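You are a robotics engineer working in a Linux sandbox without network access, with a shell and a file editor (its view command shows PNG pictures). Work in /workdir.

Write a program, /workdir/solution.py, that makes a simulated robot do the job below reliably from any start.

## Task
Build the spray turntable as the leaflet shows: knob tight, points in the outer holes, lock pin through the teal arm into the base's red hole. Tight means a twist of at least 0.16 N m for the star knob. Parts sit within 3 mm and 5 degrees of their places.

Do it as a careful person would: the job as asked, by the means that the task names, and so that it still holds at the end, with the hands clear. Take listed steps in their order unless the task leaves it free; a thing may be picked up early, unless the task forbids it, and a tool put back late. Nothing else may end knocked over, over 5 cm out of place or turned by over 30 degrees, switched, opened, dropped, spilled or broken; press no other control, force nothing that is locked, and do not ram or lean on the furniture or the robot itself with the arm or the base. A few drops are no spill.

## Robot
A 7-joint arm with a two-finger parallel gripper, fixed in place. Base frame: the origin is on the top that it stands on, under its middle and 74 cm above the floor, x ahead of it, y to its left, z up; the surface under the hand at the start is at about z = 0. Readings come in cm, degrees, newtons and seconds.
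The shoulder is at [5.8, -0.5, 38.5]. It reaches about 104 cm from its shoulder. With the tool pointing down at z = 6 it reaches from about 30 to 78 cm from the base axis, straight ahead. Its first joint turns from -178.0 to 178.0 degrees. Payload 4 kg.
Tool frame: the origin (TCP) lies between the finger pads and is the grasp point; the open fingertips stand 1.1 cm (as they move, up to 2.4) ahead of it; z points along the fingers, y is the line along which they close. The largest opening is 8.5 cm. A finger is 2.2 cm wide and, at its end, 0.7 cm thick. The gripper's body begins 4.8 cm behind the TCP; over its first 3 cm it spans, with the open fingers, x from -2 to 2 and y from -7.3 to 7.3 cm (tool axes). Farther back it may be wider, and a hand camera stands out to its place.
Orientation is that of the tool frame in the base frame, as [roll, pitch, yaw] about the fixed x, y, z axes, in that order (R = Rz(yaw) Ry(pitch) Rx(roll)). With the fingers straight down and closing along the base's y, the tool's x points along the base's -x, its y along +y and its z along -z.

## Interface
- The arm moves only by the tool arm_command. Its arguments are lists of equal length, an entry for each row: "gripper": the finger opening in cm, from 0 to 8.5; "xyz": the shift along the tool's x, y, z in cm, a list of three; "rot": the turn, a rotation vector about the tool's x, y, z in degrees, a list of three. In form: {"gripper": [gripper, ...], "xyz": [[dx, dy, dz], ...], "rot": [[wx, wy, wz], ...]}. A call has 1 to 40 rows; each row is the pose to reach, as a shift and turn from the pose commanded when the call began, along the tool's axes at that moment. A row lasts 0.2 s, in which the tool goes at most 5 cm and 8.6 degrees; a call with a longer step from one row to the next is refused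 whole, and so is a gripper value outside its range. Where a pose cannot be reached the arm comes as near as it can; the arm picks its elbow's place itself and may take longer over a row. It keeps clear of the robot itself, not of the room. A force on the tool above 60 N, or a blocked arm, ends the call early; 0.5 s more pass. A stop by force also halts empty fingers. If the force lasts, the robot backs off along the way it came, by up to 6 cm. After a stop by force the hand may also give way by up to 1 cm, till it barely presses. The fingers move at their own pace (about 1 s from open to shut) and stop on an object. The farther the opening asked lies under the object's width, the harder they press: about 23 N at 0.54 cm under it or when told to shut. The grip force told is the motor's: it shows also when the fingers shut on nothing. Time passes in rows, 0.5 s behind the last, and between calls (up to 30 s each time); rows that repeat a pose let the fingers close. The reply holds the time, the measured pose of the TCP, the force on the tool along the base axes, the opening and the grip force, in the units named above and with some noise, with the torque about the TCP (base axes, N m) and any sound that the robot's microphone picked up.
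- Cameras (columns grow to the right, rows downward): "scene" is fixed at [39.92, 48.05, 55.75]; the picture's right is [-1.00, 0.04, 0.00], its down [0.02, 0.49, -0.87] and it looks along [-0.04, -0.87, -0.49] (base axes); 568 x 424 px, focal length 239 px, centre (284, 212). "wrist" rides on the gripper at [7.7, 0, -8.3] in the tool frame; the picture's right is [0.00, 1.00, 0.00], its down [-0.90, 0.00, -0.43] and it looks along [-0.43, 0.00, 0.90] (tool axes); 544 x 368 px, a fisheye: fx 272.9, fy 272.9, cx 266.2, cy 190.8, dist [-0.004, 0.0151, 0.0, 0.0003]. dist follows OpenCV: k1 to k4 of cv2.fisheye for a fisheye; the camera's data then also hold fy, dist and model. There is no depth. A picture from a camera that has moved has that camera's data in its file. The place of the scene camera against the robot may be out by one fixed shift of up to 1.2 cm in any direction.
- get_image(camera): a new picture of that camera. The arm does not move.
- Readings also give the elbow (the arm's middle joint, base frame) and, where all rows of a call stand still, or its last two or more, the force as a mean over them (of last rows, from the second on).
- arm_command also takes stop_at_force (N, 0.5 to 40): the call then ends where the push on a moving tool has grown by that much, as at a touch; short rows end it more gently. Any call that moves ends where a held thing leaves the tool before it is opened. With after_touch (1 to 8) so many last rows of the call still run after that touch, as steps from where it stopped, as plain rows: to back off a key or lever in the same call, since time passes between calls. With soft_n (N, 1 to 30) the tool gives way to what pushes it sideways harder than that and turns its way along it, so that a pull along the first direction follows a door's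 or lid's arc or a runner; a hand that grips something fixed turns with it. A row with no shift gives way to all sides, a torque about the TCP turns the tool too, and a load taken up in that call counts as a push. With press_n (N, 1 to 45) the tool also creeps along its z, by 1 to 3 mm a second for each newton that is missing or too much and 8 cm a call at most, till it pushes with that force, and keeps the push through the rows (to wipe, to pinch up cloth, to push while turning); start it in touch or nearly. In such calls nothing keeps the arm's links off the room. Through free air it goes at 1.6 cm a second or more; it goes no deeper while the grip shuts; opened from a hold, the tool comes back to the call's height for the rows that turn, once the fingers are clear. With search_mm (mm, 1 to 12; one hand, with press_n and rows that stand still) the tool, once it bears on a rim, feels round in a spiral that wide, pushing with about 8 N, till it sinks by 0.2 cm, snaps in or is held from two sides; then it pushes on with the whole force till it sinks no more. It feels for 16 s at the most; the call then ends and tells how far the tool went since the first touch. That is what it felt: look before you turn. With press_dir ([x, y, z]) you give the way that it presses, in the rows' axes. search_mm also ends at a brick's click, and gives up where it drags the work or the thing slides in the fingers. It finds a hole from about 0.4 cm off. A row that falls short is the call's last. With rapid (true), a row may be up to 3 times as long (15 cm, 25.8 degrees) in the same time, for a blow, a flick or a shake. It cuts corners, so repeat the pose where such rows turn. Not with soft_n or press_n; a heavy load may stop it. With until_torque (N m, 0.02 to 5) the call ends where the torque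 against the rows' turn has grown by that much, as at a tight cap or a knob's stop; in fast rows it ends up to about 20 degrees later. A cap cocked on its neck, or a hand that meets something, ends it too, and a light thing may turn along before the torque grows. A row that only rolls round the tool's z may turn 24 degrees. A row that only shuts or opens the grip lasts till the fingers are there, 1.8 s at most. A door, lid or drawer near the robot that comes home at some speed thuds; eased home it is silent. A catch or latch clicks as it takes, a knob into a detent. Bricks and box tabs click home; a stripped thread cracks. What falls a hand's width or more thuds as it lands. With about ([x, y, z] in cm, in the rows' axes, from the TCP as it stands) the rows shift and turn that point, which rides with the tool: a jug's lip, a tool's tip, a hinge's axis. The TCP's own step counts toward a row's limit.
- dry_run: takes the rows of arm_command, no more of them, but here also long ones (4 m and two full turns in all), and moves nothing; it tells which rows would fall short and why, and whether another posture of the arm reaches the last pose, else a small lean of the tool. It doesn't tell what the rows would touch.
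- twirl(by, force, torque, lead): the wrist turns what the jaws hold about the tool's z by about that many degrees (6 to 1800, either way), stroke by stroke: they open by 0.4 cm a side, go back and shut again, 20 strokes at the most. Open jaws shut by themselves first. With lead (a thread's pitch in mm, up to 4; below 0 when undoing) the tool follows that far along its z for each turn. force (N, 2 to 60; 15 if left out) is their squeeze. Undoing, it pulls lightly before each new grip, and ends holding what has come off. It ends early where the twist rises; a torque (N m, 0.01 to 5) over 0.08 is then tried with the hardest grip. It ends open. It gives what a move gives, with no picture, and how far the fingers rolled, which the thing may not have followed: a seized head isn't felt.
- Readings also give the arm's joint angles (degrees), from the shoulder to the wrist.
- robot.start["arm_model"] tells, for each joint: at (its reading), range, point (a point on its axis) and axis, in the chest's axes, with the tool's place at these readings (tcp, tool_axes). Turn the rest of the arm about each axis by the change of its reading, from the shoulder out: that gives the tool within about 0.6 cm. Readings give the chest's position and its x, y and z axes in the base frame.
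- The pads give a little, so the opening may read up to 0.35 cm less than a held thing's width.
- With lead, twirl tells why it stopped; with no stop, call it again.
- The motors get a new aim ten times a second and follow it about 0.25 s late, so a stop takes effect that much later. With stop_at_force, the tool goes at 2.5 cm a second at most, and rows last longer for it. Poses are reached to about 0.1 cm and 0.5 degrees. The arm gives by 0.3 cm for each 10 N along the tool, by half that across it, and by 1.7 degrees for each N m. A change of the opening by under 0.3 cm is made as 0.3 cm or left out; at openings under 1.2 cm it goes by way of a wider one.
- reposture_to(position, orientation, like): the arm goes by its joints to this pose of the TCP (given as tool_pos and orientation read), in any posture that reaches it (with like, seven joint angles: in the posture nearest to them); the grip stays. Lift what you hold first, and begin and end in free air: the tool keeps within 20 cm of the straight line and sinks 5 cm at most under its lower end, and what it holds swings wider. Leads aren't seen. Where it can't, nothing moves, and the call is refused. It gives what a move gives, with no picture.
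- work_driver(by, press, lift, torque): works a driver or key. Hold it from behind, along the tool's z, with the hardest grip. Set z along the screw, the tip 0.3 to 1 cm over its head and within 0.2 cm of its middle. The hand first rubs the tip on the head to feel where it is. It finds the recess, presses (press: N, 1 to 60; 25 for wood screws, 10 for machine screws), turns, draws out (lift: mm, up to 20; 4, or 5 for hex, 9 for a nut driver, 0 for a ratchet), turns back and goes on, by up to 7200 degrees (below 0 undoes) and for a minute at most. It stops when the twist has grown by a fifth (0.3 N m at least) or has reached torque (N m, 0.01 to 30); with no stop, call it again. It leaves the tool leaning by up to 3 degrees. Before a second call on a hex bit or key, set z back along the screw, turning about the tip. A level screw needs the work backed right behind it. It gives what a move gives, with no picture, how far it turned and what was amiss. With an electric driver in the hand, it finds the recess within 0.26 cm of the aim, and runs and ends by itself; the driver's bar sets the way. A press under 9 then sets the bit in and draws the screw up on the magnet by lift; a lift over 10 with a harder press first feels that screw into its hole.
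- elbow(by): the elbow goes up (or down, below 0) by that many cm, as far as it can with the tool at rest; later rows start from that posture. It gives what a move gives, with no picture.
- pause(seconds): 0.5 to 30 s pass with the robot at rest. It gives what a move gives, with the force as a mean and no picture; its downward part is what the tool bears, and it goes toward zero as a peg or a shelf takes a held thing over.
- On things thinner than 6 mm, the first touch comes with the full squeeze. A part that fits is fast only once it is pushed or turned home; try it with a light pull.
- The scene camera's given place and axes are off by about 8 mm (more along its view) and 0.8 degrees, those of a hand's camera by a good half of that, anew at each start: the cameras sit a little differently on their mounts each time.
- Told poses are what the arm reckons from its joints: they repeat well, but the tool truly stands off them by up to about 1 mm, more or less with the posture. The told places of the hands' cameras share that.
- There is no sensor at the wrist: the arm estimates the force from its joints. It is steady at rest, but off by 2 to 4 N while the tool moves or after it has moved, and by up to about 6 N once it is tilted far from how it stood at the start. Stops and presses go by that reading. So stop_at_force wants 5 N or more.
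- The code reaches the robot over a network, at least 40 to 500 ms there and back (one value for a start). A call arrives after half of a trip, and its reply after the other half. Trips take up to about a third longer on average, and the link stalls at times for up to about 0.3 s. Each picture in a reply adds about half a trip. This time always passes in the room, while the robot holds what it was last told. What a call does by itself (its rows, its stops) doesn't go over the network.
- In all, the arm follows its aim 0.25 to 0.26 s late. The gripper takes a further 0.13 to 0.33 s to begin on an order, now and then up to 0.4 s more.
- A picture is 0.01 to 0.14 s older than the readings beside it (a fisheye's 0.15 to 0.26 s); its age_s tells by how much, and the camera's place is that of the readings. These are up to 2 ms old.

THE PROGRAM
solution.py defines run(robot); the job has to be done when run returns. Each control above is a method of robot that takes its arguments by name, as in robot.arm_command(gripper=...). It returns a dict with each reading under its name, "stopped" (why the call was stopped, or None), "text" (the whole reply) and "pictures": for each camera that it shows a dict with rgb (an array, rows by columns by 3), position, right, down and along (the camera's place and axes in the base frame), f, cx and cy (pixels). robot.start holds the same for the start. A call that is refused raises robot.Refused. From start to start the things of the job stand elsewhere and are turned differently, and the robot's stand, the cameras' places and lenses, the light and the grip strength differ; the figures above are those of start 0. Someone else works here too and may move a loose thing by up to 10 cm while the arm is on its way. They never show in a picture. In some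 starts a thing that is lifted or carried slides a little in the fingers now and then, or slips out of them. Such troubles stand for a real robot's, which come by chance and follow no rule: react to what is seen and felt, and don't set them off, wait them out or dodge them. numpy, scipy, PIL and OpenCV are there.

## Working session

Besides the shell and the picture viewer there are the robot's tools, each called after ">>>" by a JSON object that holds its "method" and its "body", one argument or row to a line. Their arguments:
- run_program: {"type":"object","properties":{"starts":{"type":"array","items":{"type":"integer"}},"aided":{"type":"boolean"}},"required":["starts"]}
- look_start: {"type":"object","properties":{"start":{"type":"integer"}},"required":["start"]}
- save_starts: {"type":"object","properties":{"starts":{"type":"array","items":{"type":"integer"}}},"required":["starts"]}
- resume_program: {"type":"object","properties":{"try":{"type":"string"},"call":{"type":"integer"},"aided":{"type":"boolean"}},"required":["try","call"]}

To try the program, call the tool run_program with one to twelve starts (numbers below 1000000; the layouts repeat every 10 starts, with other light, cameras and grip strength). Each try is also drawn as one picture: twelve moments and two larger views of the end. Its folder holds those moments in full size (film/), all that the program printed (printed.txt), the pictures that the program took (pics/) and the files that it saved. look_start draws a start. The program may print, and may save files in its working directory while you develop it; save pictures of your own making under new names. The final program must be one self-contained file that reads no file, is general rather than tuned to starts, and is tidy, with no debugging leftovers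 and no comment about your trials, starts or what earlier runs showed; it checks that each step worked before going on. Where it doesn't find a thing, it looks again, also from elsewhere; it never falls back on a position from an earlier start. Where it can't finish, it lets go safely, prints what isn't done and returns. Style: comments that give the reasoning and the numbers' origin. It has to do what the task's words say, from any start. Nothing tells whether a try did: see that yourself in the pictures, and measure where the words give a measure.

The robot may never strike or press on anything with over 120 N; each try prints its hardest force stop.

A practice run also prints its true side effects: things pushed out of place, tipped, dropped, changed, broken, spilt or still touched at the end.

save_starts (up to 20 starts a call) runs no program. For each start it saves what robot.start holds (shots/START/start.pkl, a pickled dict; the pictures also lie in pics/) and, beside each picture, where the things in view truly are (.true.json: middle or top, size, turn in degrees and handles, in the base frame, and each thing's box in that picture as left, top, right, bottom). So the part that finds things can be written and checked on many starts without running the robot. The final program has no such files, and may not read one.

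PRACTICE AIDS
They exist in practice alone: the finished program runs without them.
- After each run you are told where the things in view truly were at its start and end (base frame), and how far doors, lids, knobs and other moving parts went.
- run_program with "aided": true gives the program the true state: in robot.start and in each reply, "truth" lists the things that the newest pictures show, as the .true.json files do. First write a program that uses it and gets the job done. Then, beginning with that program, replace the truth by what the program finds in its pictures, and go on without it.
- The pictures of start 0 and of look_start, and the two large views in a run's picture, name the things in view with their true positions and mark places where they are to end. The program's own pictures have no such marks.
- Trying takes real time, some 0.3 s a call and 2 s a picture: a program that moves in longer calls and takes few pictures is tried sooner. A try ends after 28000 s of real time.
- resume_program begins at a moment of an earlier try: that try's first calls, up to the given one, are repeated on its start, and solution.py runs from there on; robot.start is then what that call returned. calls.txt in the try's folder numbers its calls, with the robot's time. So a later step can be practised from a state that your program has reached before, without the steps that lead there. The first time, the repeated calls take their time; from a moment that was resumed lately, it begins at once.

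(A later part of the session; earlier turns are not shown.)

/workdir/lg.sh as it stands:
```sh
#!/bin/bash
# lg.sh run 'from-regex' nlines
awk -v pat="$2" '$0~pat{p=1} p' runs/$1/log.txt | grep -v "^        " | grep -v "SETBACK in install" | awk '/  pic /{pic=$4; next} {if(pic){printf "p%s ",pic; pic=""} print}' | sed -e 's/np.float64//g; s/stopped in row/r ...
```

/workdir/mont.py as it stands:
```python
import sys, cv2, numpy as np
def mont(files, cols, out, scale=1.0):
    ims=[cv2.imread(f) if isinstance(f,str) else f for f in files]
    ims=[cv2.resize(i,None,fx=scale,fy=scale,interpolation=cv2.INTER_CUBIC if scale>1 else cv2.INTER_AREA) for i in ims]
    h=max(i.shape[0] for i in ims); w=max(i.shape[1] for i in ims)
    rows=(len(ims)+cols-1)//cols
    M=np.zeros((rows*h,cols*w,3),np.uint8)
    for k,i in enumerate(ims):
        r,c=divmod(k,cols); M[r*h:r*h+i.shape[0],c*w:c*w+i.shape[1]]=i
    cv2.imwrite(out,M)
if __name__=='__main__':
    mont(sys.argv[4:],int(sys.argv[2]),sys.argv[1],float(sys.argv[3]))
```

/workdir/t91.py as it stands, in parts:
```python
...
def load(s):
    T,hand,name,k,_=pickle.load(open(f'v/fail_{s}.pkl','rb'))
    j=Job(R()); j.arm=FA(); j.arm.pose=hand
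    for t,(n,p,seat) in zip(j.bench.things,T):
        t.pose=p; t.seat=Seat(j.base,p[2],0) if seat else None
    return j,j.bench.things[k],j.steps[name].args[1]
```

>>> {"method": "run_program", "body": {
  "starts": [300,301,302,303,304,305,306,307,308,309]
}}

```text
start 300: the program ran to its end; ended at 672 s after 359 calls; force stops 0; side effects: none; picture: runs/038_start300/film.png
truly, at the start (base frame, cm): turntable base middle [51.9, -11.7, 4.1], turned -46.0 degrees; bearing race middle [80.2, -18.6, 1.8], turned 170.0 degrees; roller cage middle [78.9, -25.7, 1.9], turned 170.0 degrees; bearing race middle [72.3, -17.1, 1.8], turned 170.0 degrees; lower cross arm middle [63.8, -45.0, 0.9], turned 131.0 degrees; upper cross arm middle [22.6, 0.9, 0.9], turned 132.0 degrees; nylon washer middle [71.0, -24.2, 1.8], turned 170.0 degrees; lock pin middle [35.2, 8.0, 4.4], turned 150.0 degrees; painting point middle [47.8, 7.6, 3.7], turned 150.0 degrees; painting point middle [44.8, 2.4, 3.7], turned 150.0 degrees; painting point middle [43.0, 10.4, 3.7], turned 150.0 degrees; painting point middle [40.0, 5.2, 3.7], turned 150.0 degrees; star knob middle [38.2, 13.1, 3.8], turned 150.0 degrees; leaflet middle [26.7, -35.9, 13.3], turned 123.0 degrees; point block middle [41.5, 7.8, 1.2], turned 150.0 degrees; bearing board middle [75.6, -21.4, 0.8], turned 170.0 degrees
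truly, at the end (base frame, cm): turntable base middle [51.9, -11.7, 4.1], turned -46.0 degrees; lower cross arm middle [51.9, -11.7, 5.4], turned 134.0 degrees; upper cross arm middle [51.9, -11.7, 5.4], turned -136.0 degrees; nylon washer middle [51.9, -11.7, 6.5], turned -147.0 degrees; lock pin middle [55.7, -15.6, 4.5], turned 120.0 degrees; painting point middle [41.5, -0.9, 7.5], turned 135.0 degrees; painting point middle [62.8, -1.3, 7.5], turned 121.0 degrees; painting point middle [62.3, -22.5, 7.5], turned 121.0 degrees; painting point middle [41.0, -22.0, 7.5], turned 60.0 degrees; star knob middle [51.9, -11.7, 8.2], turned 138.0 degrees; point block middle [41.4, 7.8, 1.2], turned 150.0 degrees; bearing board middle [75.6, -21.2, 0.8], turned 171.0 degrees; leaflet middle [26.7, -35.9, 13.3], turned 123.0 degrees
The turntable is built.
real 1176

start 301: the program ran to its end; ended at 720 s after 482 calls; force stops 0; side effects: tt upper is still touched; picture: runs/038_start301/film.png
truly, at the start (base frame, cm): turntable base middle [35.0, 30.0, 4.1], turned 147.0 degrees; bearing race middle [66.2, 47.7, 1.8], turned -169.0 degrees; roller cage middle [67.6, 40.6, 1.9], turned -169.0 degrees; bearing race middle [58.4, 46.2, 1.8], turned -169.0 degrees; lower cross arm middle [67.6, 27.1, 0.9], turned 171.0 degrees; upper cross arm middle [5.0, 26.5, 0.9], turned -180.0 degrees; nylon washer middle [59.7, 39.1, 1.8], turned -169.0 degrees; lock pin middle [-1.8, 34.8, 4.4], turned 173.0 degrees; painting point middle [17.6, 42.9, 2.8], turned 73.0 degrees; painting point middle [9.2, 33.6, 3.7], turned 173.0 degrees; painting point middle [4.4, 40.1, 3.7], turned 173.0 degrees; painting point middle [3.7, 34.2, 3.7], turned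 173.0 degrees; star knob middle [-1.1, 40.8, 3.8], turned 173.0 degrees; leaflet middle [41.4, 2.3, 13.3], turned 172.0 degrees; bearing board middle [63.0, 43.4, 0.8], turned -169.0 degrees
truly, at the end (base frame, cm): turntable base middle [40.2, 29.0, 4.1], turned 161.0 degrees; lower cross arm middle [40.2, 29.0, 5.4], turned -165.0 degrees; upper cross arm middle [30.5, 37.1, 38.7], turned -15.0 degrees; nylon washer middle [59.6, 39.2, 1.8], turned -170.0 degrees; lock pin middle [-1.8, 34.8, 4.4], turned 173.0 degrees; painting point middle [17.6, 42.9, 2.8], turned 73.0 degrees; painting point middle [9.2, 33.6, 3.7], turned 173.0 degrees; painting point middle [4.4, 40.1, 3.7], turned 173.0 degrees; painting point middle [3.7, 34.2, 3.7], turned 173.0 degrees; star knob middle [-1.1, 40.8, 3.8], turned 173.0 degrees; point block middle [4.1, 37.2, 1.2], turned 173.0 degrees
teal arm: the base is not where it was
teal arm: the teal arm is not seen in its place
teal arm: the base is not where it was
teal arm: the base is not where it was
teal arm: the base is not where it was
teal arm: the teal arm is not seen in its place
wooden arm: there is no way to the wooden arm's place with this grip
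wooden arm: the base is not where it was
wooden arm: there is no room to set the wooden arm down
wooden arm: the base is not where it was
wooden arm: there is no room to set the wooden arm down
wooden arm: the base is not where it was
wooden arm: there is no room to set the wooden arm down
wooden arm: the base is not where it was
wooden arm: there is no room to set the wooden arm down
Stopped: wooden arm failed 9 times.
Stopped: there is no room to set the wooden arm down.
Not done: wooden arm, nylon washer, star knob, tightening the knob, lock pin, painting point 1, painting point 2, painting point 3, painting point 4.
real 1194

start 302: the program ran to its end; ended at 856 s after 415 calls; force stops 0; side effects: none; picture: runs/038_start302/film.png
truly, at the start (base frame, cm): turntable base middle [28.6, 41.0, 4.1], turned 13.0 degrees; bearing race middle [47.7, 6.6, 1.8], turned 56.0 degrees; roller cage middle [41.7, 10.6, 1.9], turned 56.0 degrees; bearing race middle [52.2, 13.3, 1.8], turned 56.0 degrees; lower cross arm middle [29.7, 9.6, 0.9], turned 88.0 degrees; upper cross arm middle [24.4, 75.2, 0.9], turned 92.0 degrees; nylon washer middle [46.2, 17.3, 1.8], turned 56.0 degrees; lock pin middle [34.5, 67.4, 4.4], turned 105.0 degrees; painting point middle [43.2, 58.4, 3.7], turned 105.0 degrees; painting point middle [37.4, 56.8, 3.7], turned 105.0 degrees; painting point middle [41.7, 63.7, 3.7], turned 105.0 degrees; painting point middle [35.9, 62.1, 3.7], turned 105.0 degrees; star knob middle [40.3, 69.0, 3.8], turned 105.0 degrees; point block middle [38.8, 62.9, 1.2], turned 105.0 degrees; bearing board middle [47.0, 11.9, 0.8], turned 56.0 degrees; leaflet middle [5.0, 44.3, 13.3], turned 94.0 degrees
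truly, at the end (base frame, cm): turntable base middle [28.6, 41.0, 4.1], turned 13.0 degrees; lower cross arm middle [28.5, 41.0, 5.4], turned -168.0 degrees; upper cross arm middle [28.6, 41.0, 5.4], turned 102.0 degrees; nylon washer middle [28.6, 41.0, 6.5], turned 146.0 degrees; lock pin middle [33.9, 42.2, 4.5], turned 86.0 degrees; painting point middle [43.2, 44.1, 7.5], turned 80.0 degrees; painting point middle [31.7, 26.4, 7.5], turned 90.0 degrees; painting point middle [13.9, 37.8, 7.5], turned 70.0 degrees; painting point middle [25.4, 55.7, 7.5], turned 120.0 degrees; star knob middle [28.6, 41.0, 8.2], turned 91.0 degrees; leaflet middle [1.8, 44.1, 13.3], turned 94.0 degrees; point block middle [38.7, 62.8, 1.2], turned 105.0 degrees
wooden arm: stopped in row 6: the held thing left the tool; the commanded pose is now the measured one
  the wooden arm has left the fingers
The turntable is built.
real 1413

start 303: the program ran to its end; ended at 778 s after 415 calls; force stops 0; side effects: none; picture: runs/038_start303/film.png
truly, at the start (base frame, cm): turntable base middle [45.5, -12.0, 4.1], turned -147.0 degrees; bearing race middle [80.0, -33.8, 1.8], turned 142.0 degrees; roller cage middle [75.5, -39.4, 1.9], turned 142.0 degrees; bearing race middle [73.7, -28.8, 1.8], turned 142.0 degrees; lower cross arm middle [59.6, -39.7, 0.9], turned 139.0 degrees; upper cross arm middle [22.0, 5.1, 0.9], turned 117.0 degrees; nylon washer middle [69.2, -34.5, 1.8], turned 142.0 degrees; lock pin middle [34.1, 26.2, 4.4], turned 112.0 degrees; painting point middle [43.8, 18.2, 3.7], turned 112.0 degrees; painting point middle [38.2, 16.0, 3.7], turned 112.0 degrees; painting point middle [41.7, 23.3, 3.7], turned 112.0 degrees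; painting point middle [36.2, 21.1, 3.7], turned 112.0 degrees; star knob middle [39.7, 28.4, 3.8], turned 112.0 degrees; point block middle [39.0, 22.2, 1.2], turned 112.0 degrees
truly, at the end (base frame, cm): turntable base middle [45.5, -12.0, 4.1], turned -147.0 degrees; lower cross arm middle [45.5, -12.0, 5.4], turned -148.0 degrees; upper cross arm middle [45.5, -12.0, 5.4], turned 122.0 degrees; nylon washer middle [45.5, -12.0, 6.5], turned 82.0 degrees; lock pin middle [40.9, -14.9, 4.5], turned 66.0 degrees; painting point middle [53.5, -24.7, 7.5], turned 23.0 degrees; painting point middle [37.5, 0.7, 7.5], turned 52.0 degrees; painting point middle [32.8, -20.0, 7.5], turned 52.0 degrees; painting point middle [58.2, -4.0, 7.5], turned 81.0 degrees; star knob middle [45.5, -12.0, 8.2], turned 16.0 degrees; leaflet middle [28.2, -32.3, 13.3], turned 140.0 degrees
The turntable is built.
real 1417

start 304: the program ran to its end; ended at 679 s after 353 calls; force stops 0; side effects: none; picture: runs/038_start304/film.png
truly, at the start (base frame, cm): turntable base middle [44.1, 15.0, 4.1], turned -131.0 degrees; bearing race middle [40.2, -13.9, 1.8], turned 48.0 degrees; roller cage middle [34.8, -9.2, 1.9], turned 48.0 degrees; bearing race middle [45.5, -8.0, 1.8], turned 48.0 degrees; lower cross arm middle [15.6, -7.5, 0.9], turned -127.0 degrees; upper cross arm middle [58.2, 45.0, 0.9], turned 33.0 degrees; nylon washer middle [40.1, -3.2, 1.8], turned 48.0 degrees; lock pin middle [66.2, 37.5, 4.4], turned 66.0 degrees; painting point middle [67.3, 25.0, 3.7], turned 66.0 degrees; painting point middle [61.8, 27.4, 3.7], turned 66.0 degrees; painting point middle [69.5, 30.1, 3.7], turned 66.0 degrees; painting point middle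 [64.0, 32.5, 3.7], turned 66.0 degrees; star knob middle [71.7, 35.1, 3.8], turned 66.0 degrees; bearing board middle [40.2, -8.6, 0.8], turned 48.0 degrees
truly, at the end (base frame, cm): turntable base middle [44.1, 15.0, 4.1], turned -131.0 degrees; lower cross arm middle [44.1, 15.0, 5.4], turned -130.0 degrees; upper cross arm middle [44.1, 15.0, 5.4], turned -40.0 degrees; nylon washer middle [44.2, 15.0, 6.5], turned 109.0 degrees; lock pin middle [40.6, 10.8, 4.5], turned 50.0 degrees; painting point middle [32.7, 24.7, 7.5], turned 97.0 degrees; painting point middle [53.8, 26.4, 7.5], turned 65.0 degrees; painting point middle [34.4, 3.5, 7.5], turned 36.0 degrees; painting point middle [55.5, 5.3, 7.5], turned 35.0 degrees; star knob middle [44.1, 15.0, 8.2], turned 47.0 degrees; bearing board middle [40.2, -8.6, 0.8], turned 48.0 degrees; point block middle [66.5, 31.2, 1.2], turned 66.0 degrees
The turntable is built.
real 1181

start 305: the program ran to its end; ended at 812 s after 407 calls; force stops 0; side effects: none; picture: runs/038_start305/film.png
truly, at the start (base frame, cm): turntable base middle [45.0, -4.8, 4.1], turned -75.0 degrees; bearing race middle [84.2, -14.8, 1.8], turned 138.0 degrees; roller cage middle [79.4, -20.1, 1.9], turned 138.0 degrees; bearing race middle [78.3, -9.4, 1.8], turned 138.0 degrees; lower cross arm middle [71.1, -28.0, 0.9], turned -47.0 degrees; upper cross arm middle [23.3, 17.5, 0.9], turned 122.0 degrees; nylon washer middle [73.5, -14.8, 1.8], turned 138.0 degrees; lock pin middle [36.8, 26.9, 4.4], turned 170.0 degrees; painting point middle [48.7, 31.0, 3.7], turned 170.0 degrees; painting point middle [47.7, 25.1, 3.7], turned 170.0 degrees; painting point middle [24.6, 38.9, 2.8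], turned 155.0 degrees; painting point middle [42.3, 26.0, 3.7], turned 170.0 degrees; star knob middle [37.9, 32.8, 3.8], turned 170.0 degrees; point block middle [42.8, 28.9, 1.2], turned 170.0 degrees
truly, at the end (base frame, cm): turntable base middle [45.0, -4.8, 4.1], turned -75.0 degrees; lower cross arm middle [45.0, -4.8, 5.4], turned -75.0 degrees; upper cross arm middle [45.1, -4.8, 5.4], turned -165.0 degrees; nylon washer middle [45.1, -4.8, 6.5], turned 93.0 degrees; lock pin middle [46.5, -10.0, 4.5], turned 94.0 degrees; painting point middle [30.5, -8.6, 7.5], turned 125.0 degrees; painting point middle [59.6, -0.9, 7.5], turned 141.0 degrees; painting point middle [41.2, 9.8, 7.5], turned 106.0 degrees; painting point middle [48.9, -19.3, 7.5], turned 111.0 degrees; star knob middle [45.0, -4.8, 8.2], turned 91.0 degrees; leaflet middle [28.4, -24.1, 13.3], turned 137.0 degrees
teal arm: stopped in row 7: the held thing left the tool; the commanded pose is now the measured one
  the teal arm has left the fingers
The turntable is built.
real 1313

start 306: the program ran to its end; ended at 693 s after 359 calls; force stops 0; side effects: none; picture: runs/038_start306/film.png
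truly, at the start (base frame, cm): turntable base middle [50.8, -7.0, 4.1], turned 28.0 degrees; bearing race middle [81.5, -14.2, 1.8], turned 131.0 degrees; roller cage middle [76.0, -18.9, 1.9], turned 131.0 degrees; bearing race middle [76.3, -8.1, 1.8], turned 131.0 degrees; lower cross arm middle [67.2, -34.3, 0.9], turned 145.0 degrees; upper cross arm middle [27.6, 15.2, 0.9], turned 136.0 degrees; nylon washer middle [70.8, -12.8, 1.8], turned 131.0 degrees; lock pin middle [39.2, 23.2, 4.4], turned 110.0 degrees; painting point middle [48.6, 14.9, 3.7], turned 110.0 degrees; painting point middle [42.9, 12.9, 3.7], turned 110.0 degrees; painting point middle [46.7, 20.1, 3.7], turned 110.0 degrees; painting point middle [41.0, 18.1, 3.7], turned 110.0 degrees; star knob middle [44.8, 25.3, 3.8], turned 110.0 degrees; leaflet middle [30.3, -32.0, 13.3], turned 130.0 degrees; bearing board middle [76.2, -13.5, 0.8], turned 131.0 degrees
truly, at the end (base frame, cm): turntable base middle [50.8, -7.0, 4.1], turned 28.0 degrees; lower cross arm middle [50.9, -7.0, 5.4], turned -152.0 degrees; upper cross arm middle [50.9, -7.0, 5.4], turned 118.0 degrees; nylon washer middle [50.8, -7.0, 6.5], turned 71.0 degrees; lock pin middle [55.8, -4.4, 4.5], turned 80.0 degrees; painting point middle [43.9, 6.2, 7.5], turned 140.0 degrees; painting point middle [64.2, 0.0, 7.5], turned 50.0 degrees; painting point middle [57.8, -20.3, 7.5], turned 65.0 degrees; painting point middle [37.6, -14.0, 7.5], turned 49.0 degrees; star knob middle [50.8, -7.0, 8.2], turned 16.0 degrees; leaflet middle [30.3, -32.0, 13.3], turned 130.0 degrees; bearing board middle [76.2, -13.5, 0.8], turned 131.0 degrees; point block middle [43.8, 19.1, 1.2], turned 110.0 degrees
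The turntable is built.
real 1217

start 307: the program ran to its end; ended at 792 s after 383 calls; force stops 0; side effects: none; picture: runs/038_start307/film.png
truly, at the start (base frame, cm): turntable base middle [46.9, -2.6, 4.1], turned 84.0 degrees; bearing race middle [79.7, -9.0, 1.8], turned 172.0 degrees; roller cage middle [78.7, -16.1, 1.9], turned 172.0 degrees; bearing race middle [71.8, -7.9, 1.8], turned 172.0 degrees; lower cross arm middle [64.8, -28.1, 0.9], turned 122.0 degrees; upper cross arm middle [19.1, 18.0, 0.9], turned 132.0 degrees; nylon washer middle [70.8, -15.1, 1.8], turned 172.0 degrees; lock pin middle [30.6, 21.2, 4.4], turned 154.0 degrees; painting point middle [46.8, 31.3, 1.1], turned -86.0 degrees; painting point middle [40.4, 16.4, 3.7], turned 154.0 degrees; painting point middle [38.1, 24.2, 3.7], turned 154.0 degrees; painting point middle [35.5, 18.8, 3.7], turned 154.0 degrees; star knob middle [33.2, 26.6, 3.8], turned 154.0 degrees; bearing board middle [75.3, -12.0, 0.8], turned 172.0 degrees; leaflet middle [26.6, -22.8, 13.3], turned 121.0 degrees; point block middle [36.8, 21.5, 1.2], turned 154.0 degrees
truly, at the end (base frame, cm): turntable base middle [46.9, -2.6, 4.1], turned 84.0 degrees; lower cross arm middle [47.0, -2.6, 5.4], turned -95.0 degrees; upper cross arm middle [47.0, -2.6, 5.4], turned -6.0 degrees; nylon washer middle [47.0, -2.6, 6.5], turned -98.0 degrees; lock pin middle [47.5, 2.9, 4.5], turned 153.0 degrees; painting point middle [48.4, 12.3, 7.5], turned -27.0 degrees; painting point middle [61.9, -4.1, 7.5], turned 123.0 degrees; painting point middle [32.1, -1.2, 7.5], turned 124.0 degrees; painting point middle [45.5, -17.6, 7.5], turned 94.0 degrees; star knob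 middle [46.9, -2.6, 8.2], turned 151.0 degrees; leaflet middle [26.6, -22.8, 13.3], turned 121.0 degrees; point block middle [36.8, 21.5, 1.2], turned 154.0 degrees
The turntable is built.
real 1270

start 308: the program ran to its end; ended at 767 s after 376 calls; force stops 0; side effects: none; picture: runs/038_start308/film.png
truly, at the start (base frame, cm): turntable base middle [44.7, -2.4, 4.1], turned -41.0 degrees; bearing race middle [83.7, -19.6, 1.8], turned 159.0 degrees; roller cage middle [81.1, -26.3, 1.9], turned 159.0 degrees; bearing race middle [76.2, -16.7, 1.8], turned 159.0 degrees; lower cross arm middle [65.7, -30.9, 0.9], turned 139.0 degrees; upper cross arm middle [20.8, 15.2, 0.9], turned 141.0 degrees; nylon washer middle [73.6, -23.4, 1.8], turned 159.0 degrees; lock pin middle [39.0, 28.0, 4.4], turned 126.0 degrees; painting point middle [50.4, 22.6, 3.7], turned 126.0 degrees; painting point middle [45.5, 19.1, 3.7], turned 126.0 degrees; painting point middle [47.1, 27.1, 3.7], turned 126.0 degrees; painting point middle [42.3, 23.5, 3.7], turned 126.0 degrees; star knob middle [43.9, 31.5, 3.8], turned 126.0 degrees; leaflet middle [36.6, -30.2, 13.3], turned 148.0 degrees
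truly, at the end (base frame, cm): turntable base middle [44.6, -2.4, 4.1], turned -41.0 degrees; lower cross arm middle [44.6, -2.4, 5.4], turned 140.0 degrees; upper cross arm middle [44.6, -2.4, 5.4], turned 50.0 degrees; nylon washer middle [44.7, -2.4, 6.5], turned -97.0 degrees; lock pin middle [48.8, -5.9, 4.5], turned 64.0 degrees; painting point middle [54.2, 9.1, 7.5], turned 140.0 degrees; painting point middle [56.1, -12.0, 7.5], turned 110.0 degrees; painting point middle [33.1, 7.2, 7.5], turned 111.0 degrees; painting point middle [35.0, -13.9, 7.5], turned 69.0 degrees; star knob middle [44.6, -2.4, 8.2], turned 31.0 degrees; leaflet middle [36.6, -30.2, 13.3], turned 148.0 degrees; point block middle [44.7, 25.4, 1.2], turned 126.0 degrees
The turntable is built.
real 1230

start 309: the program ran to its end; ended at 1048 s after 702 calls; force stops 0; side effects: none; picture: runs/038_start309/film.png
truly, at the start (base frame, cm): turntable base middle [44.3, -18.0, 4.1], turned 53.0 degrees; bearing race middle [74.4, -22.2, 1.8], turned 171.0 degrees; roller cage middle [73.3, -29.3, 1.9], turned 171.0 degrees; bearing race middle [66.5, -21.0, 1.8], turned 171.0 degrees; lower cross arm middle [56.8, -46.5, 0.9], turned 127.0 degrees; upper cross arm middle [23.0, 1.2, 0.9], turned 140.0 degrees; nylon washer middle [65.4, -28.1, 1.8], turned 171.0 degrees; lock pin middle [32.0, 16.6, 4.4], turned 109.0 degrees; painting point middle [41.3, 8.1, 3.7], turned 109.0 degrees; painting point middle [35.6, 6.2, 3.7], turned 109.0 degrees; painting point middle [39.5, 13.3, 3.7], turned 109.0 degrees; painting point middle [33.8, 11.4, 3.7], turned 109.0 degrees; star knob middle [37.7, 18.5, 3.8], turned 109.0 degrees; leaflet middle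 [21.9, -37.6, 13.3], turned 136.0 degrees; bearing board middle [69.9, -25.1, 0.8], turned 171.0 degrees
truly, at the end (base frame, cm): turntable base middle [44.3, -18.0, 4.1], turned 53.0 degrees; lower cross arm middle [44.3, -18.0, 5.4], turned -126.0 degrees; upper cross arm middle [44.3, -18.0, 5.4], turned 144.0 degrees; nylon washer middle [44.3, -18.0, 6.5], turned -132.0 degrees; lock pin middle [32.0, 16.6, 4.4], turned 109.0 degrees; painting point middle [41.3, 8.1, 3.7], turned 109.0 degrees; painting point middle [35.6, 6.2, 3.7], turned 109.0 degrees; painting point middle [39.5, 13.3, 3.7], turned 109.0 degrees; painting point middle [33.8, 11.4, 3.7], turned 109.0 degrees; star knob middle [54.9, -5.3, 1.4], turned 179.0 degrees; leaflet middle [21.9, -37.6, 13.3], turned 136.0 degrees; bearing board middle [69.9, -25.1, 0.8], turned 171.0 degrees
lower bearing race: stopped in row 6: the held thing left the tool; the commanded pose is now the measured one
  the bearing race has left the fingers
star knob: the star knob is not seen in its place
star knob: no loose star knob is to be seen
star knob: no loose star knob is to be seen
star knob: no loose star knob is to be seen
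star knob: no loose star knob is to be seen
star knob: no loose star knob is to be seen
star knob: no loose star knob is to be seen
star knob: no loose star knob is to be seen
star knob: no loose star knob is to be seen
Stopped: star knob failed 9 times.
Not done: star knob, tightening the knob, lock pin, painting point 1, painting point 2, painting point 3, painting point 4.
real 1427
```

```bash
cd /workdir && ./lg.sh 038_start301 'upper bearing race elbow' 130 220 | grep -v -e " dry " -e " elbow {"
```

```text
 127 c76 persist =================== upper bearing race elbow 5 
 127 c78 plan teal arm hand [ 63.62 27.76 2.46 350.77 -0. ] hold [ 4. 0. -1.56 0. 0. ] n6 
p19 132 c81 spot teal arm 0.29 [ 67.58 27.13 0.61 350.81 -0.02] 
p20 135 c83 spot teal arm 0.04 [ 67.56 27.1 0.62 350.82 -0.06] 
 139 c85 arm_c {'stop_at_force': 10} [63.64, 27.69, 2.19] F [-0.2, 0.7, -1.3] o 5.35 [ 31 70 12 60 -15 51 -26] 
 141 c86 pick [ 4.01 0. -1.69 0. -0.16] o4.0 
p21 147 c90 measure_hold s0.84 [ 3.98 0.01 -1.46 0.08 -0.59] [ 34.98 30.02 10.32 -34.06 -0.33] 
 147 c90 track [ 34.98 29.9 -0. 146.11 -0. ] 
p22 149 c92 measure_hold s0.81 [ 3.98 0.02 -1.46 0.12 -0.6 ] [ 34.86 29.91 9.38 -34. 0.04] 
 149 c92 track [ 34.95 29.93 -0. 146.11 -0. ] 
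 155 c94 arm_c {'stop_at_force': 7} [31.69, 32.25, 6.85] F [0.8, 4.1, -0.7] o 4.0 [ 62 47 15 114 -27 22 -60] 
 155 c94 insert True [ 0.07 0.1 0.03 -359.79 0.3 ] hand [ 31.62 32.15 6.82 325.99 0.6 ] 
p23 155 c95 measure_hold s0.77 [ 4.01 0.01 -1.47 0.03 -0.74] [ 34.93 30.08 5.15 -33.77 0.17] 
 155 c95 straighten True [ 34.93 30.08 5.15 -33.77 0.17] 
p24 158 c98 SETBACK in track the base is not where it was
 158 c98 SETBACK in confirm the base is not where it was
p27 179 c114 take_stock mount [ 0.06 -0.32 -1.22 -0.66 0.71 -0.41]
p28 179 c115 track [ 35.08 29.92 -0. 141.89 -0. ] 
 179 c115 sits teal arm False share 0.33 [ 0.04 0.12 -0.24 2.36 0. ] 
p29 196 c119 track [ 35.05 29.9 -0. 141.89 -0. ] 
 196 c119 sits teal arm False share 0.26 [-0.11 -0.21 0.05 0.7 -0. ] 
p30 204 c124 track [ 34.99 30.02 -0. 141.89 -0. ] 
 204 c124 sits teal arm False share 0.12 [-0.21 -0.05 0.05 0.62 0. ] 
p31 209 c128 track [ 35.06 29.9 -0. 141.89 -0. ] 
 209 c128 sits teal arm False share 0.18 [-0.16 -0.15 -0.25 -0.43 -0. ] 
 209 c128 confirm teal arm False [ 35.03 30.02 5.4 146.74 -0. ] 
p34 231 c144 take_stock mount [ 0.06 -0.32 -1.22 -0.66 0.71 -0.41]
 231 c146 plan teal arm hand [ 31.69 32.11 6.96 326.78 0. ] hold [ 4. 0. -1.56 0. 0. ] n6 
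p35 246 c149 spot teal arm 0.30 [ 34.96 30.04 5.14 326.77 0.15] 
p36 248 c151 spot teal arm 0.02 [ 34.98 30.04 5.14 326.76 0.15] 
 253 c153 arm_c {'stop_at_force': 10} [31.69, 32.21, 6.66] F [-2.0, 2.1, 1.5] o 5.33 [ 49 47 -4 114 10 20 -94] 
 254 c154 pick [ 3.94 -0. -1.58 -0. -0.15] o4.0 
p37 257 c157 measure_hold s0.84 [ 3.98 0.01 -1.37 0.06 -0.67] [ 34.9 29.87 10.25 -24.83 -0.75] 
 257 c157 track [ 35.01 29.89 -0. 155.83 -0. ] 
p38 258 c159 measure_hold s0.88 [ 3.98 0.01 -1.36 0.04 -0.59] [ 34.94 29.86 9.42 -23.97 -0.03] 
 258 c159 track [ 35. 29.89 -0. 155.83 -0. ] 
 264 c161 arm_c {'stop_at_force': 7} [31.38, 31.62, 6.78] F [0.3, 5.3, 0.4] o 4.0 [ 48 47 -5 115 14 18 -89] 
 264 c161 insert True [ 0.03 0.1 0.06 -359.78 0.11] hand [ 31.35 31.52 6.72 335.79 0.59] 
p39 264 c162 measure_hold s0.87 [ 4. 0.01 -1.34 0.01 -0.55] [ 34.94 30.03 5.16 -24.02 0.17] 
 264 c162 straighten True [ 34.94 30.03 5.16 -24.02 0.17] 
p40 267 c165 SETBACK in track the base is not where it was
 267 c165 SETBACK in confirm the base is not where it was
p43 291 c182 take_stock mount [ 0.06 -0.32 -1.22 -0.66 0.71 -0.41]
p44 291 c183 track [ 35.06 29.99 -0. 268.5 -0. ] 
 291 c183 sits teal arm False share 0.16 [-0.08 0.13 -0.43 -0.49 -0. ] 
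p45 312 c190 SETBACK in track the base is not where it was
 312 c190 SETBACK in confirm the base is not where it was
p48 334 c206 take_stock mount [ 0.06 -0.32 -1.22 -0.66 0.71 -0.41]
p49 334 c207 track [ 35.16 29.84 -0. 120.7 -0. ] 
 334 c207 sits teal arm False share 0.15 [-0.11 0.02 0.53 1.1 -0. ] 
p50 352 c212 SETBACK in track the base is not where it was
 352 c212 SETBACK in confirm the base is not where it was
p53 374 c228 take_stock mount [ 0.06 -0.32 -1.22 -0.66 0.71 -0.41]
p54 374 c229 track [ 35.12 29.93 -0. 151.06 -0. ] 
 374 c229 sits teal arm False share 0.22 [-0.18 -0.2 0.06 0.92 0. ] 
p55 390 c233 track [ 35.07 29.91 -0. 151.06 0. ] 
 390 c233 sits teal arm False share 0.16 [ 0.04 -0.17 -0.16 0.45 -0. ] 
p56 399 c238 track [ 34.97 30. -0. 151.06 0. ] 
 399 c238 sits teal arm False share 0.10 [-0.12 0.04 0.1 -0.25 -0. ] 
p57 404 c242 track [ 35.06 29.9 -0. 151.06 -0. ] 
 404 c242 sits teal arm False share 0.17 [-0.02 0.01 -0.27 -0.18 -0. ] 
 404 c242 confirm teal arm False [ 34.98 30.01 5.4 157.02 0. ] 
p60 426 c258 take_stock mount [ 0.06 -0.32 -1.22 -0.66 0.71 -0.41]
 426 c260 plan teal arm hand [ 31.33 31.5 6.57 336.98 0.03] hold [ 4. 0. -1.55 0. 0.1 ] n6 
p61 441 c263 spot teal arm 0.14 [ 34.91 30.04 5.02 336.99 0.13] 
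p62 443 c265 spot teal arm 0.06 [ 34.86 30.06 5.02 336.97 0.13] 
 448 c267 arm_c {'stop_at_force': 10} [31.13, 31.58, 6.59] F [-1.2, 2.9, 0.1] o 5.33 [ 47 47 -6 115 14 18 -88] 
 450 c268 pick [ 4.02 -0. -1.63 -0. -0.07] o4.0 
p63 453 c271 measure_hold s0.79 [ 4.18 0.03 -1.35 0.28 -0.77] [35.13 29.88 10.26 3.55 -1.22] 
 453 c271 track [35.06 29.86 -0. 3.67 0. ] 
p64 455 c273 measure_hold s0.89 [ 4.2 0.03 -1.25 0.18 -0.1 ] [34.98 29.85 9.52 3.77 1.04] 
 455 c273 track [35.07 29.82 -0. 3.67 0. ] 
 461 c275 arm_c {'stop_at_force': 7} [30.96, 29.7, 6.79] F [-1.9, 4.7, 3.5] o 4.0 [ 43 46 -9 119 24 16 -68] 
 461 c275 insert True [0.08 0.17 0.15 0.32 0.3 ] hand [30.88 29.53 6.64 3.49 0.1 ] 
p65 461 c276 measure_hold s0.73 [ 4.14 -0. -0.73 -0.07 5.67] [34.94 29.95 5.79 3.74 6.1 ] 
 461 c276 straighten False [34.94 29.95 5.79 3.74 6.1 ] 
p66 463 c278 measure_hold s0.78 [ 4.18 0.01 -0.84 0.07 4.14] [34.87 29.77 9.63 3.37 4.28] 
p67 467 c282 measure_hold s0.77 [ 4.18 0.01 -0.84 0.07 4.1 ] [34.9 29.77 10.42 3.99 -0.23] 
 467 c282 track [35.07 29.84 -0. 3.67 0. ] 
p68 468 c284 measure_hold s0.75 [ 4.18 0.01 -0.84 0.07 4.06] [34.97 29.78 9.44 3.46 0.29] 
 468 c284 track [35.09 29.84 -0. 3.67 0. ] 
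 474 c286 arm_c {'stop_at_force': 7} [30.97, 29.72, 6.59] F [-1.0, 4.3, 0.4] o 4.0 [ 42 47 -8 115 9 21 -52] 
 474 c286 insert True [-0.02 0.15 0.05 0.2 -0.14] hand [30.99 29.57 6.54 3.59 -4.06] 
p69 474 c287 measure_hold s0.73 [ 4.18 0.01 -0.83 0.07 4.22] [34.94 29.94 5.13 3.85 -0.01] 
 474 c287 straighten True [34.94 29.94 5.13 3.85 -0.01] 
p70 478 c290 track [35.09 29.82 -0. 3.67 0. ] 
 478 c290 sits teal arm True share 0.99 [-0.15 0.12 -0.32 0.64 0. ] 
 478 c290 confirm teal arm True [35.19 29.93 5.4 4.12 0. ] 
 478 c290 persist =================== teal arm elbow 11 (67s)
 478 c292 plan wooden arm hand [ 13.99 25.46 2.72 180.07 10. ] hold [ 6.67 0. -3.02 0. -10. ] n6 
 478 c294 plan wooden arm hand [ 14.26 26.46 2.72 180.07 10. ] hold [ 6.67 0. -3.02 0. -10. ] n6 
 478 c296 plan wooden arm hand [ 14.31 23. 2.73 180.07 15. ] hold [ 6.42 0. -3.62 0. -15. ] n6 
 478 c328 plan wooden arm hand [ -8.18 28. 2.69 -11.93 30. ] hold [ 5.61 0. -5.3 0. -30. ] n8 
```

```bash
cd /workdir && ./lg.sh 038_start309 'nylon washer elbow' 45 220 | grep -v -e " dry " -e " elbow {"
```

```text
 251 c174 persist =================== nylon washer elbow 6 
 251 c176 plan star knob hand [37.71 18.45 5.95 78.5 0. ] hold [ 0. 0. -1.35 0. 0. ] n6 
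p43 257 c179 spot star knob 0.04 [37.73 18.48 4.6 78.7 0. ] 
p44 258 c181 spot star knob 0.03 [37.71 18.5 4.6 78.8 0. ] 
 262 c183 arm_c {'stop_at_force': 10} [37.73, 18.52, 5.99] F [0.1, -0.6, 1.1] o 6.0 [ 28 46 -4 122 15 12 33] 
 264 c184 pick [-0.03 0. -1.41 0. 0.2 ] o4.67 
p45 270 c188 measure_hold s0.49 [-0.05 -0.02 -1.43 0. 1.13] [ 44.22 -17.99 11.71 -30.15 1.11] 
 270 c188 track [ 44.33 -17.95 -0. 53.64 -0. ] 
p46 272 c190 measure_hold s0.67 [-0.28 -0.04 -1.93 0. -5.53] [ 44.09 -17.81 10.54 -30.12 -6.59] 
 272 c190 track [ 44.34 -17.97 -0. 53.64 -0. ] 
p47 274 c193 measure_hold s0.58 [-0.27 -0.06 -1.92 0. -5.95] [ 44.38 -17.96 11.73 -30.21 -0.95] 
 274 c193 track [ 44.31 -17.96 -0. 53.64 -0. ] 
p48 276 c195 measure_hold s0.58 [-0.25 -0.01 -1.9 0. -5.99] [ 44.34 -17.97 11.03 -29.76 0.07] 
 276 c195 track [ 44.34 -17.96 -0. 53.64 -0. ] 
 279 c197 arm_c {'stop_at_force': 7} [44.48, -18.0, 11.8] F [-1.8, -0.3, 2.4] o 4.67 [-18 39 10 117 -18 19 12] 
 279 c197 insert True [ 0.09 -0.03 0.09 -360.19 0.11] hand [ 44.39 -17.97 11.71 330. 5.99] 
 279 c197 straighten 
p49 282 c200 track [ 44.3 -17.98 -0. 53.64 -0. ] 
 282 c200 sits star knob False share 0.00 [ 0.02 -0.16 0.1 -18.89 -0. ] 
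p50 287 c204 track [ 44.3 -17.98 -0. 53.64 -0. ] 
 287 c204 sits star knob False share 0.26 [ 0.1 0.17 0.1 23.91 0. ] 
p51 295 c209 track [ 44.33 -17.96 -0. 53.64 -0. ] 
 295 c209 sits star knob False share 0.24 [ 0.17 -0.07 -0.22 19.31 0. ] 
p52 299 c213 track [ 44.32 -17.97 -0. 53.64 -0. ] 
 299 c213 sits star knob False share 0.24 [ 0.02 -0.25 -0.13 -12.83 -0. ] 
 299 c213 confirm star knob False [ 44.32 -17.97 9.8 -30.19 0. ] 
p55 319 c229 take_stock mount [ 0.56 0.03 0.3 -0.08 0.59 -0.43]
p65 391 c274 SETBACK in seek no loose star knob is to be seen
p68 413 c290 take_stock mount [ 0.56 0.03 0.3 -0.08 0.59 -0.43]
p78 484 c334 SETBACK in seek no loose star knob is to be seen
p81 505 c350 take_stock mount [ 0.56 0.03 0.3 -0.08 0.59 -0.43]
p91 581 c395 SETBACK in seek no loose star knob is to be seen
p94 603 c411 take_stock mount [ 0.56 0.03 0.3 -0.08 0.59 -0.43]
```

```bash
cd /workdir && cat crop.py; cat tw.py; head -n 44 runs/038_start301/log.txt | cut -c1-200; python - <<'E'
import pickle,cv2,numpy as np
def im(run,n): return pickle.load(open(f'/workdir/runs/{run}/{n:03d}.pkl','rb'))['pictures']['wrist']['rgb'][...,::-1]
cv2.imwrite('/workdir/v/a.png',np.vstack([np.hstack([im('038_start301',n) for n in ns]) for ns in ((1,2,3),(19,21,24))]))
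cv2.imwrite('/workdir/v/b.png',np.vstack([np.hstack([im('038_start309',n) for n in ns]) for ns in ((44,45,46),(47,48,49))]))
E
```

```text
# crop.py run:n:x,y,z ... -> v/crop.png
exec(open('tw.py').read())
ims=[]
for a in sys.argv[1:]:
    run,n,p=a.split(':'); j,v,tr=state(run,int(n)); p=np.array(list(map(float,p.split(','))))
    u,w=v.project(p).astype(int); im=np.pad(v.picture['rgb'][...,::-1],((200,200),(200,200),(0,0)))
    ims.append(im[w+200-70:w+270,u+200-90:u+290].copy())
mont(ims,3,'v/crop.png',2.5)
import pickle,glob,time,sys
for f in ('a_shapes','b_vision','c_ways','d_arm','e_job'): exec(open(f'src/{f}.py').read())
from mont import mont
np.set_printoptions(precision=2,suppress=True,linewidth=170)
_s=open('tv.py').read(); exec(_s[_s.index('NAMES='):])
class _R:
    start={}; Refused=KeyError
def state(run,n):
    r=ld(f'runs/{run}/{n:03d}.pkl'); d=r['dev']; j=Job(_R()); j.mount=d['mount']; j.arm.reading={'opening':d['opening']}
    k=0
    for t,(name,p,seat) in zip(j.bench.things,d['things']):
        t.pose=p
        if seat: t.seat=Seat(j.base,p[2],8.1) if t.model not in (TEAL,WOOD) else Seat(j.base if t.model is TEAL else j.teal,5.4,8.1,turn=0 if t.model is TEAL else 90)
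    j.hold=d['hold']; j.loadname=d['load']
    return j,j.view(r['pictures']['wrist'],d['opening']),truth(r.get('truth',[]))
   3 c2    elbow {'by': 30} [48.41, 15.76, 35.98] F [0.0, 2.2, 0.2] o 8.53 [  4  24 -24  87  10  71 150] ['out of reach, approached as far as the arm can: row 1']
  12 c3    repos {} [34.84, 29.21, 34.99] F [-1.3, 1.8, 1.2] o 8.53 [ 44  11  -1 107   0  53   0] 
  14 c6   pic 1
  19 c9   pic 2
  26 c13   pic 3
  26 c13 take_stock mount [ 0.06 -0.32 -1.22 -0.66  0.71 -0.41]
        base [ 35.11  29.93  -0.   147.05  -0.  ]
        bearing board [62.88 43.27  0.   11.13  0.  ]
        point block [  4.28  36.99  -0.   173.61   0.  ]
        teal arm [ 67.57  27.12   0.9  170.77   0.  ]
        wooden arm [ 5.19 26.49  0.9   0.07  0.  ]
        star knob [-0.6  40.57  4.6  25.    0.  ]
        lock pin [-1.32 34.68  7.1   0.    0.  ]
        painting point [17.83 42.69  2.1   0.   -0.  ]
        painting point [ 9.5 33.4  3.   0.  -0. ]
        painting point [ 4.05 34.01  3.    0.   -0.  ]
        painting point [ 4.86 39.88  3.    0.   -0.  ]
        nylon washer [59.71 39.13  1.8   0.   -0.  ]
        bearing race [66.21 47.69  1.8   0.   -0.  ]
        bearing race [58.42 46.19  1.8   0.   -0.  ]
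        roller cage [67.69 40.63  1.85  0.   -0.  ]
        leaflet [ 42.74  11.73  -0.   442.4    0.  ] (8s)
  26 c13 make_room [ 42.74  11.73  -0.   442.4    0.  ] 
  26 c15 plan bearing race hand [ 58.42  46.19   3.26 105.    -0.  ] hold [ 0.    0.   -1.46  0.   -0.  ] n6 
  42 c18   pic 4
  42 c18 spot bearing race 0.04 [ 58.46  46.18   1.8  105.     0.  ] 
  44 c20   pic 5
  44 c20 spot bearing race 0.07 [ 58.39  46.17   1.8  105.    -0.  ] 
  48 c22    arm_c {'stop_at_force': 10} [58.32, 46.11, 3.28] F [-0.5, 1.6, -0.5] o 5.33 [ 37  80 -18  35  19  68  57] 
  50 c23 pick [ 0.04 -0.   -1.49  0.    0.1 ] o3.95 
  56 c27   pic 6
  56 c27 measure_hold s0.80 [ 0.02 -0.   -1.51 -0.    0.7 ] [35.02 29.79  9.88 45.28  0.24] 
  56 c27 track [ 35.02  29.88  -0.   146.32  -0.  ] 
  57 c29   pic 7
  57 c29 measure_hold s0.75 [ 0.   -0.   -1.53 -0.    0.78] [34.9  29.69  8.72 44.82  0.45] 
  57 c29 track [ 35.04  29.88  -0.   146.26  -0.  ] 
  64 c31    arm_c {'stop_at_force': 7} [35.04, 29.95, 5.74] F [-0.9, 2.9, -0.9] o 3.95 [ 44  49  -2 111   5  21  -6] 
  64 c31 insert True [-0.01  0.05  0.06 -0.2  -0.22] hand [35.05 29.9   5.68 45.   -0.78] 
  64 c31 straighten  
  66 c34   pic 8
  66 c34 track [ 35.07  29.88  -0.   146.15  -0.  ] 
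  66 c34 sits bearing race True share 0.90 [-0.01 -0.02 -0.15  0.    0.  ] 
  66 c34 confirm bearing race True [35.07 29.88  3.4  44.8   0.  ] 
  66 c34 persist =================== lower bearing race elbow 11 
```

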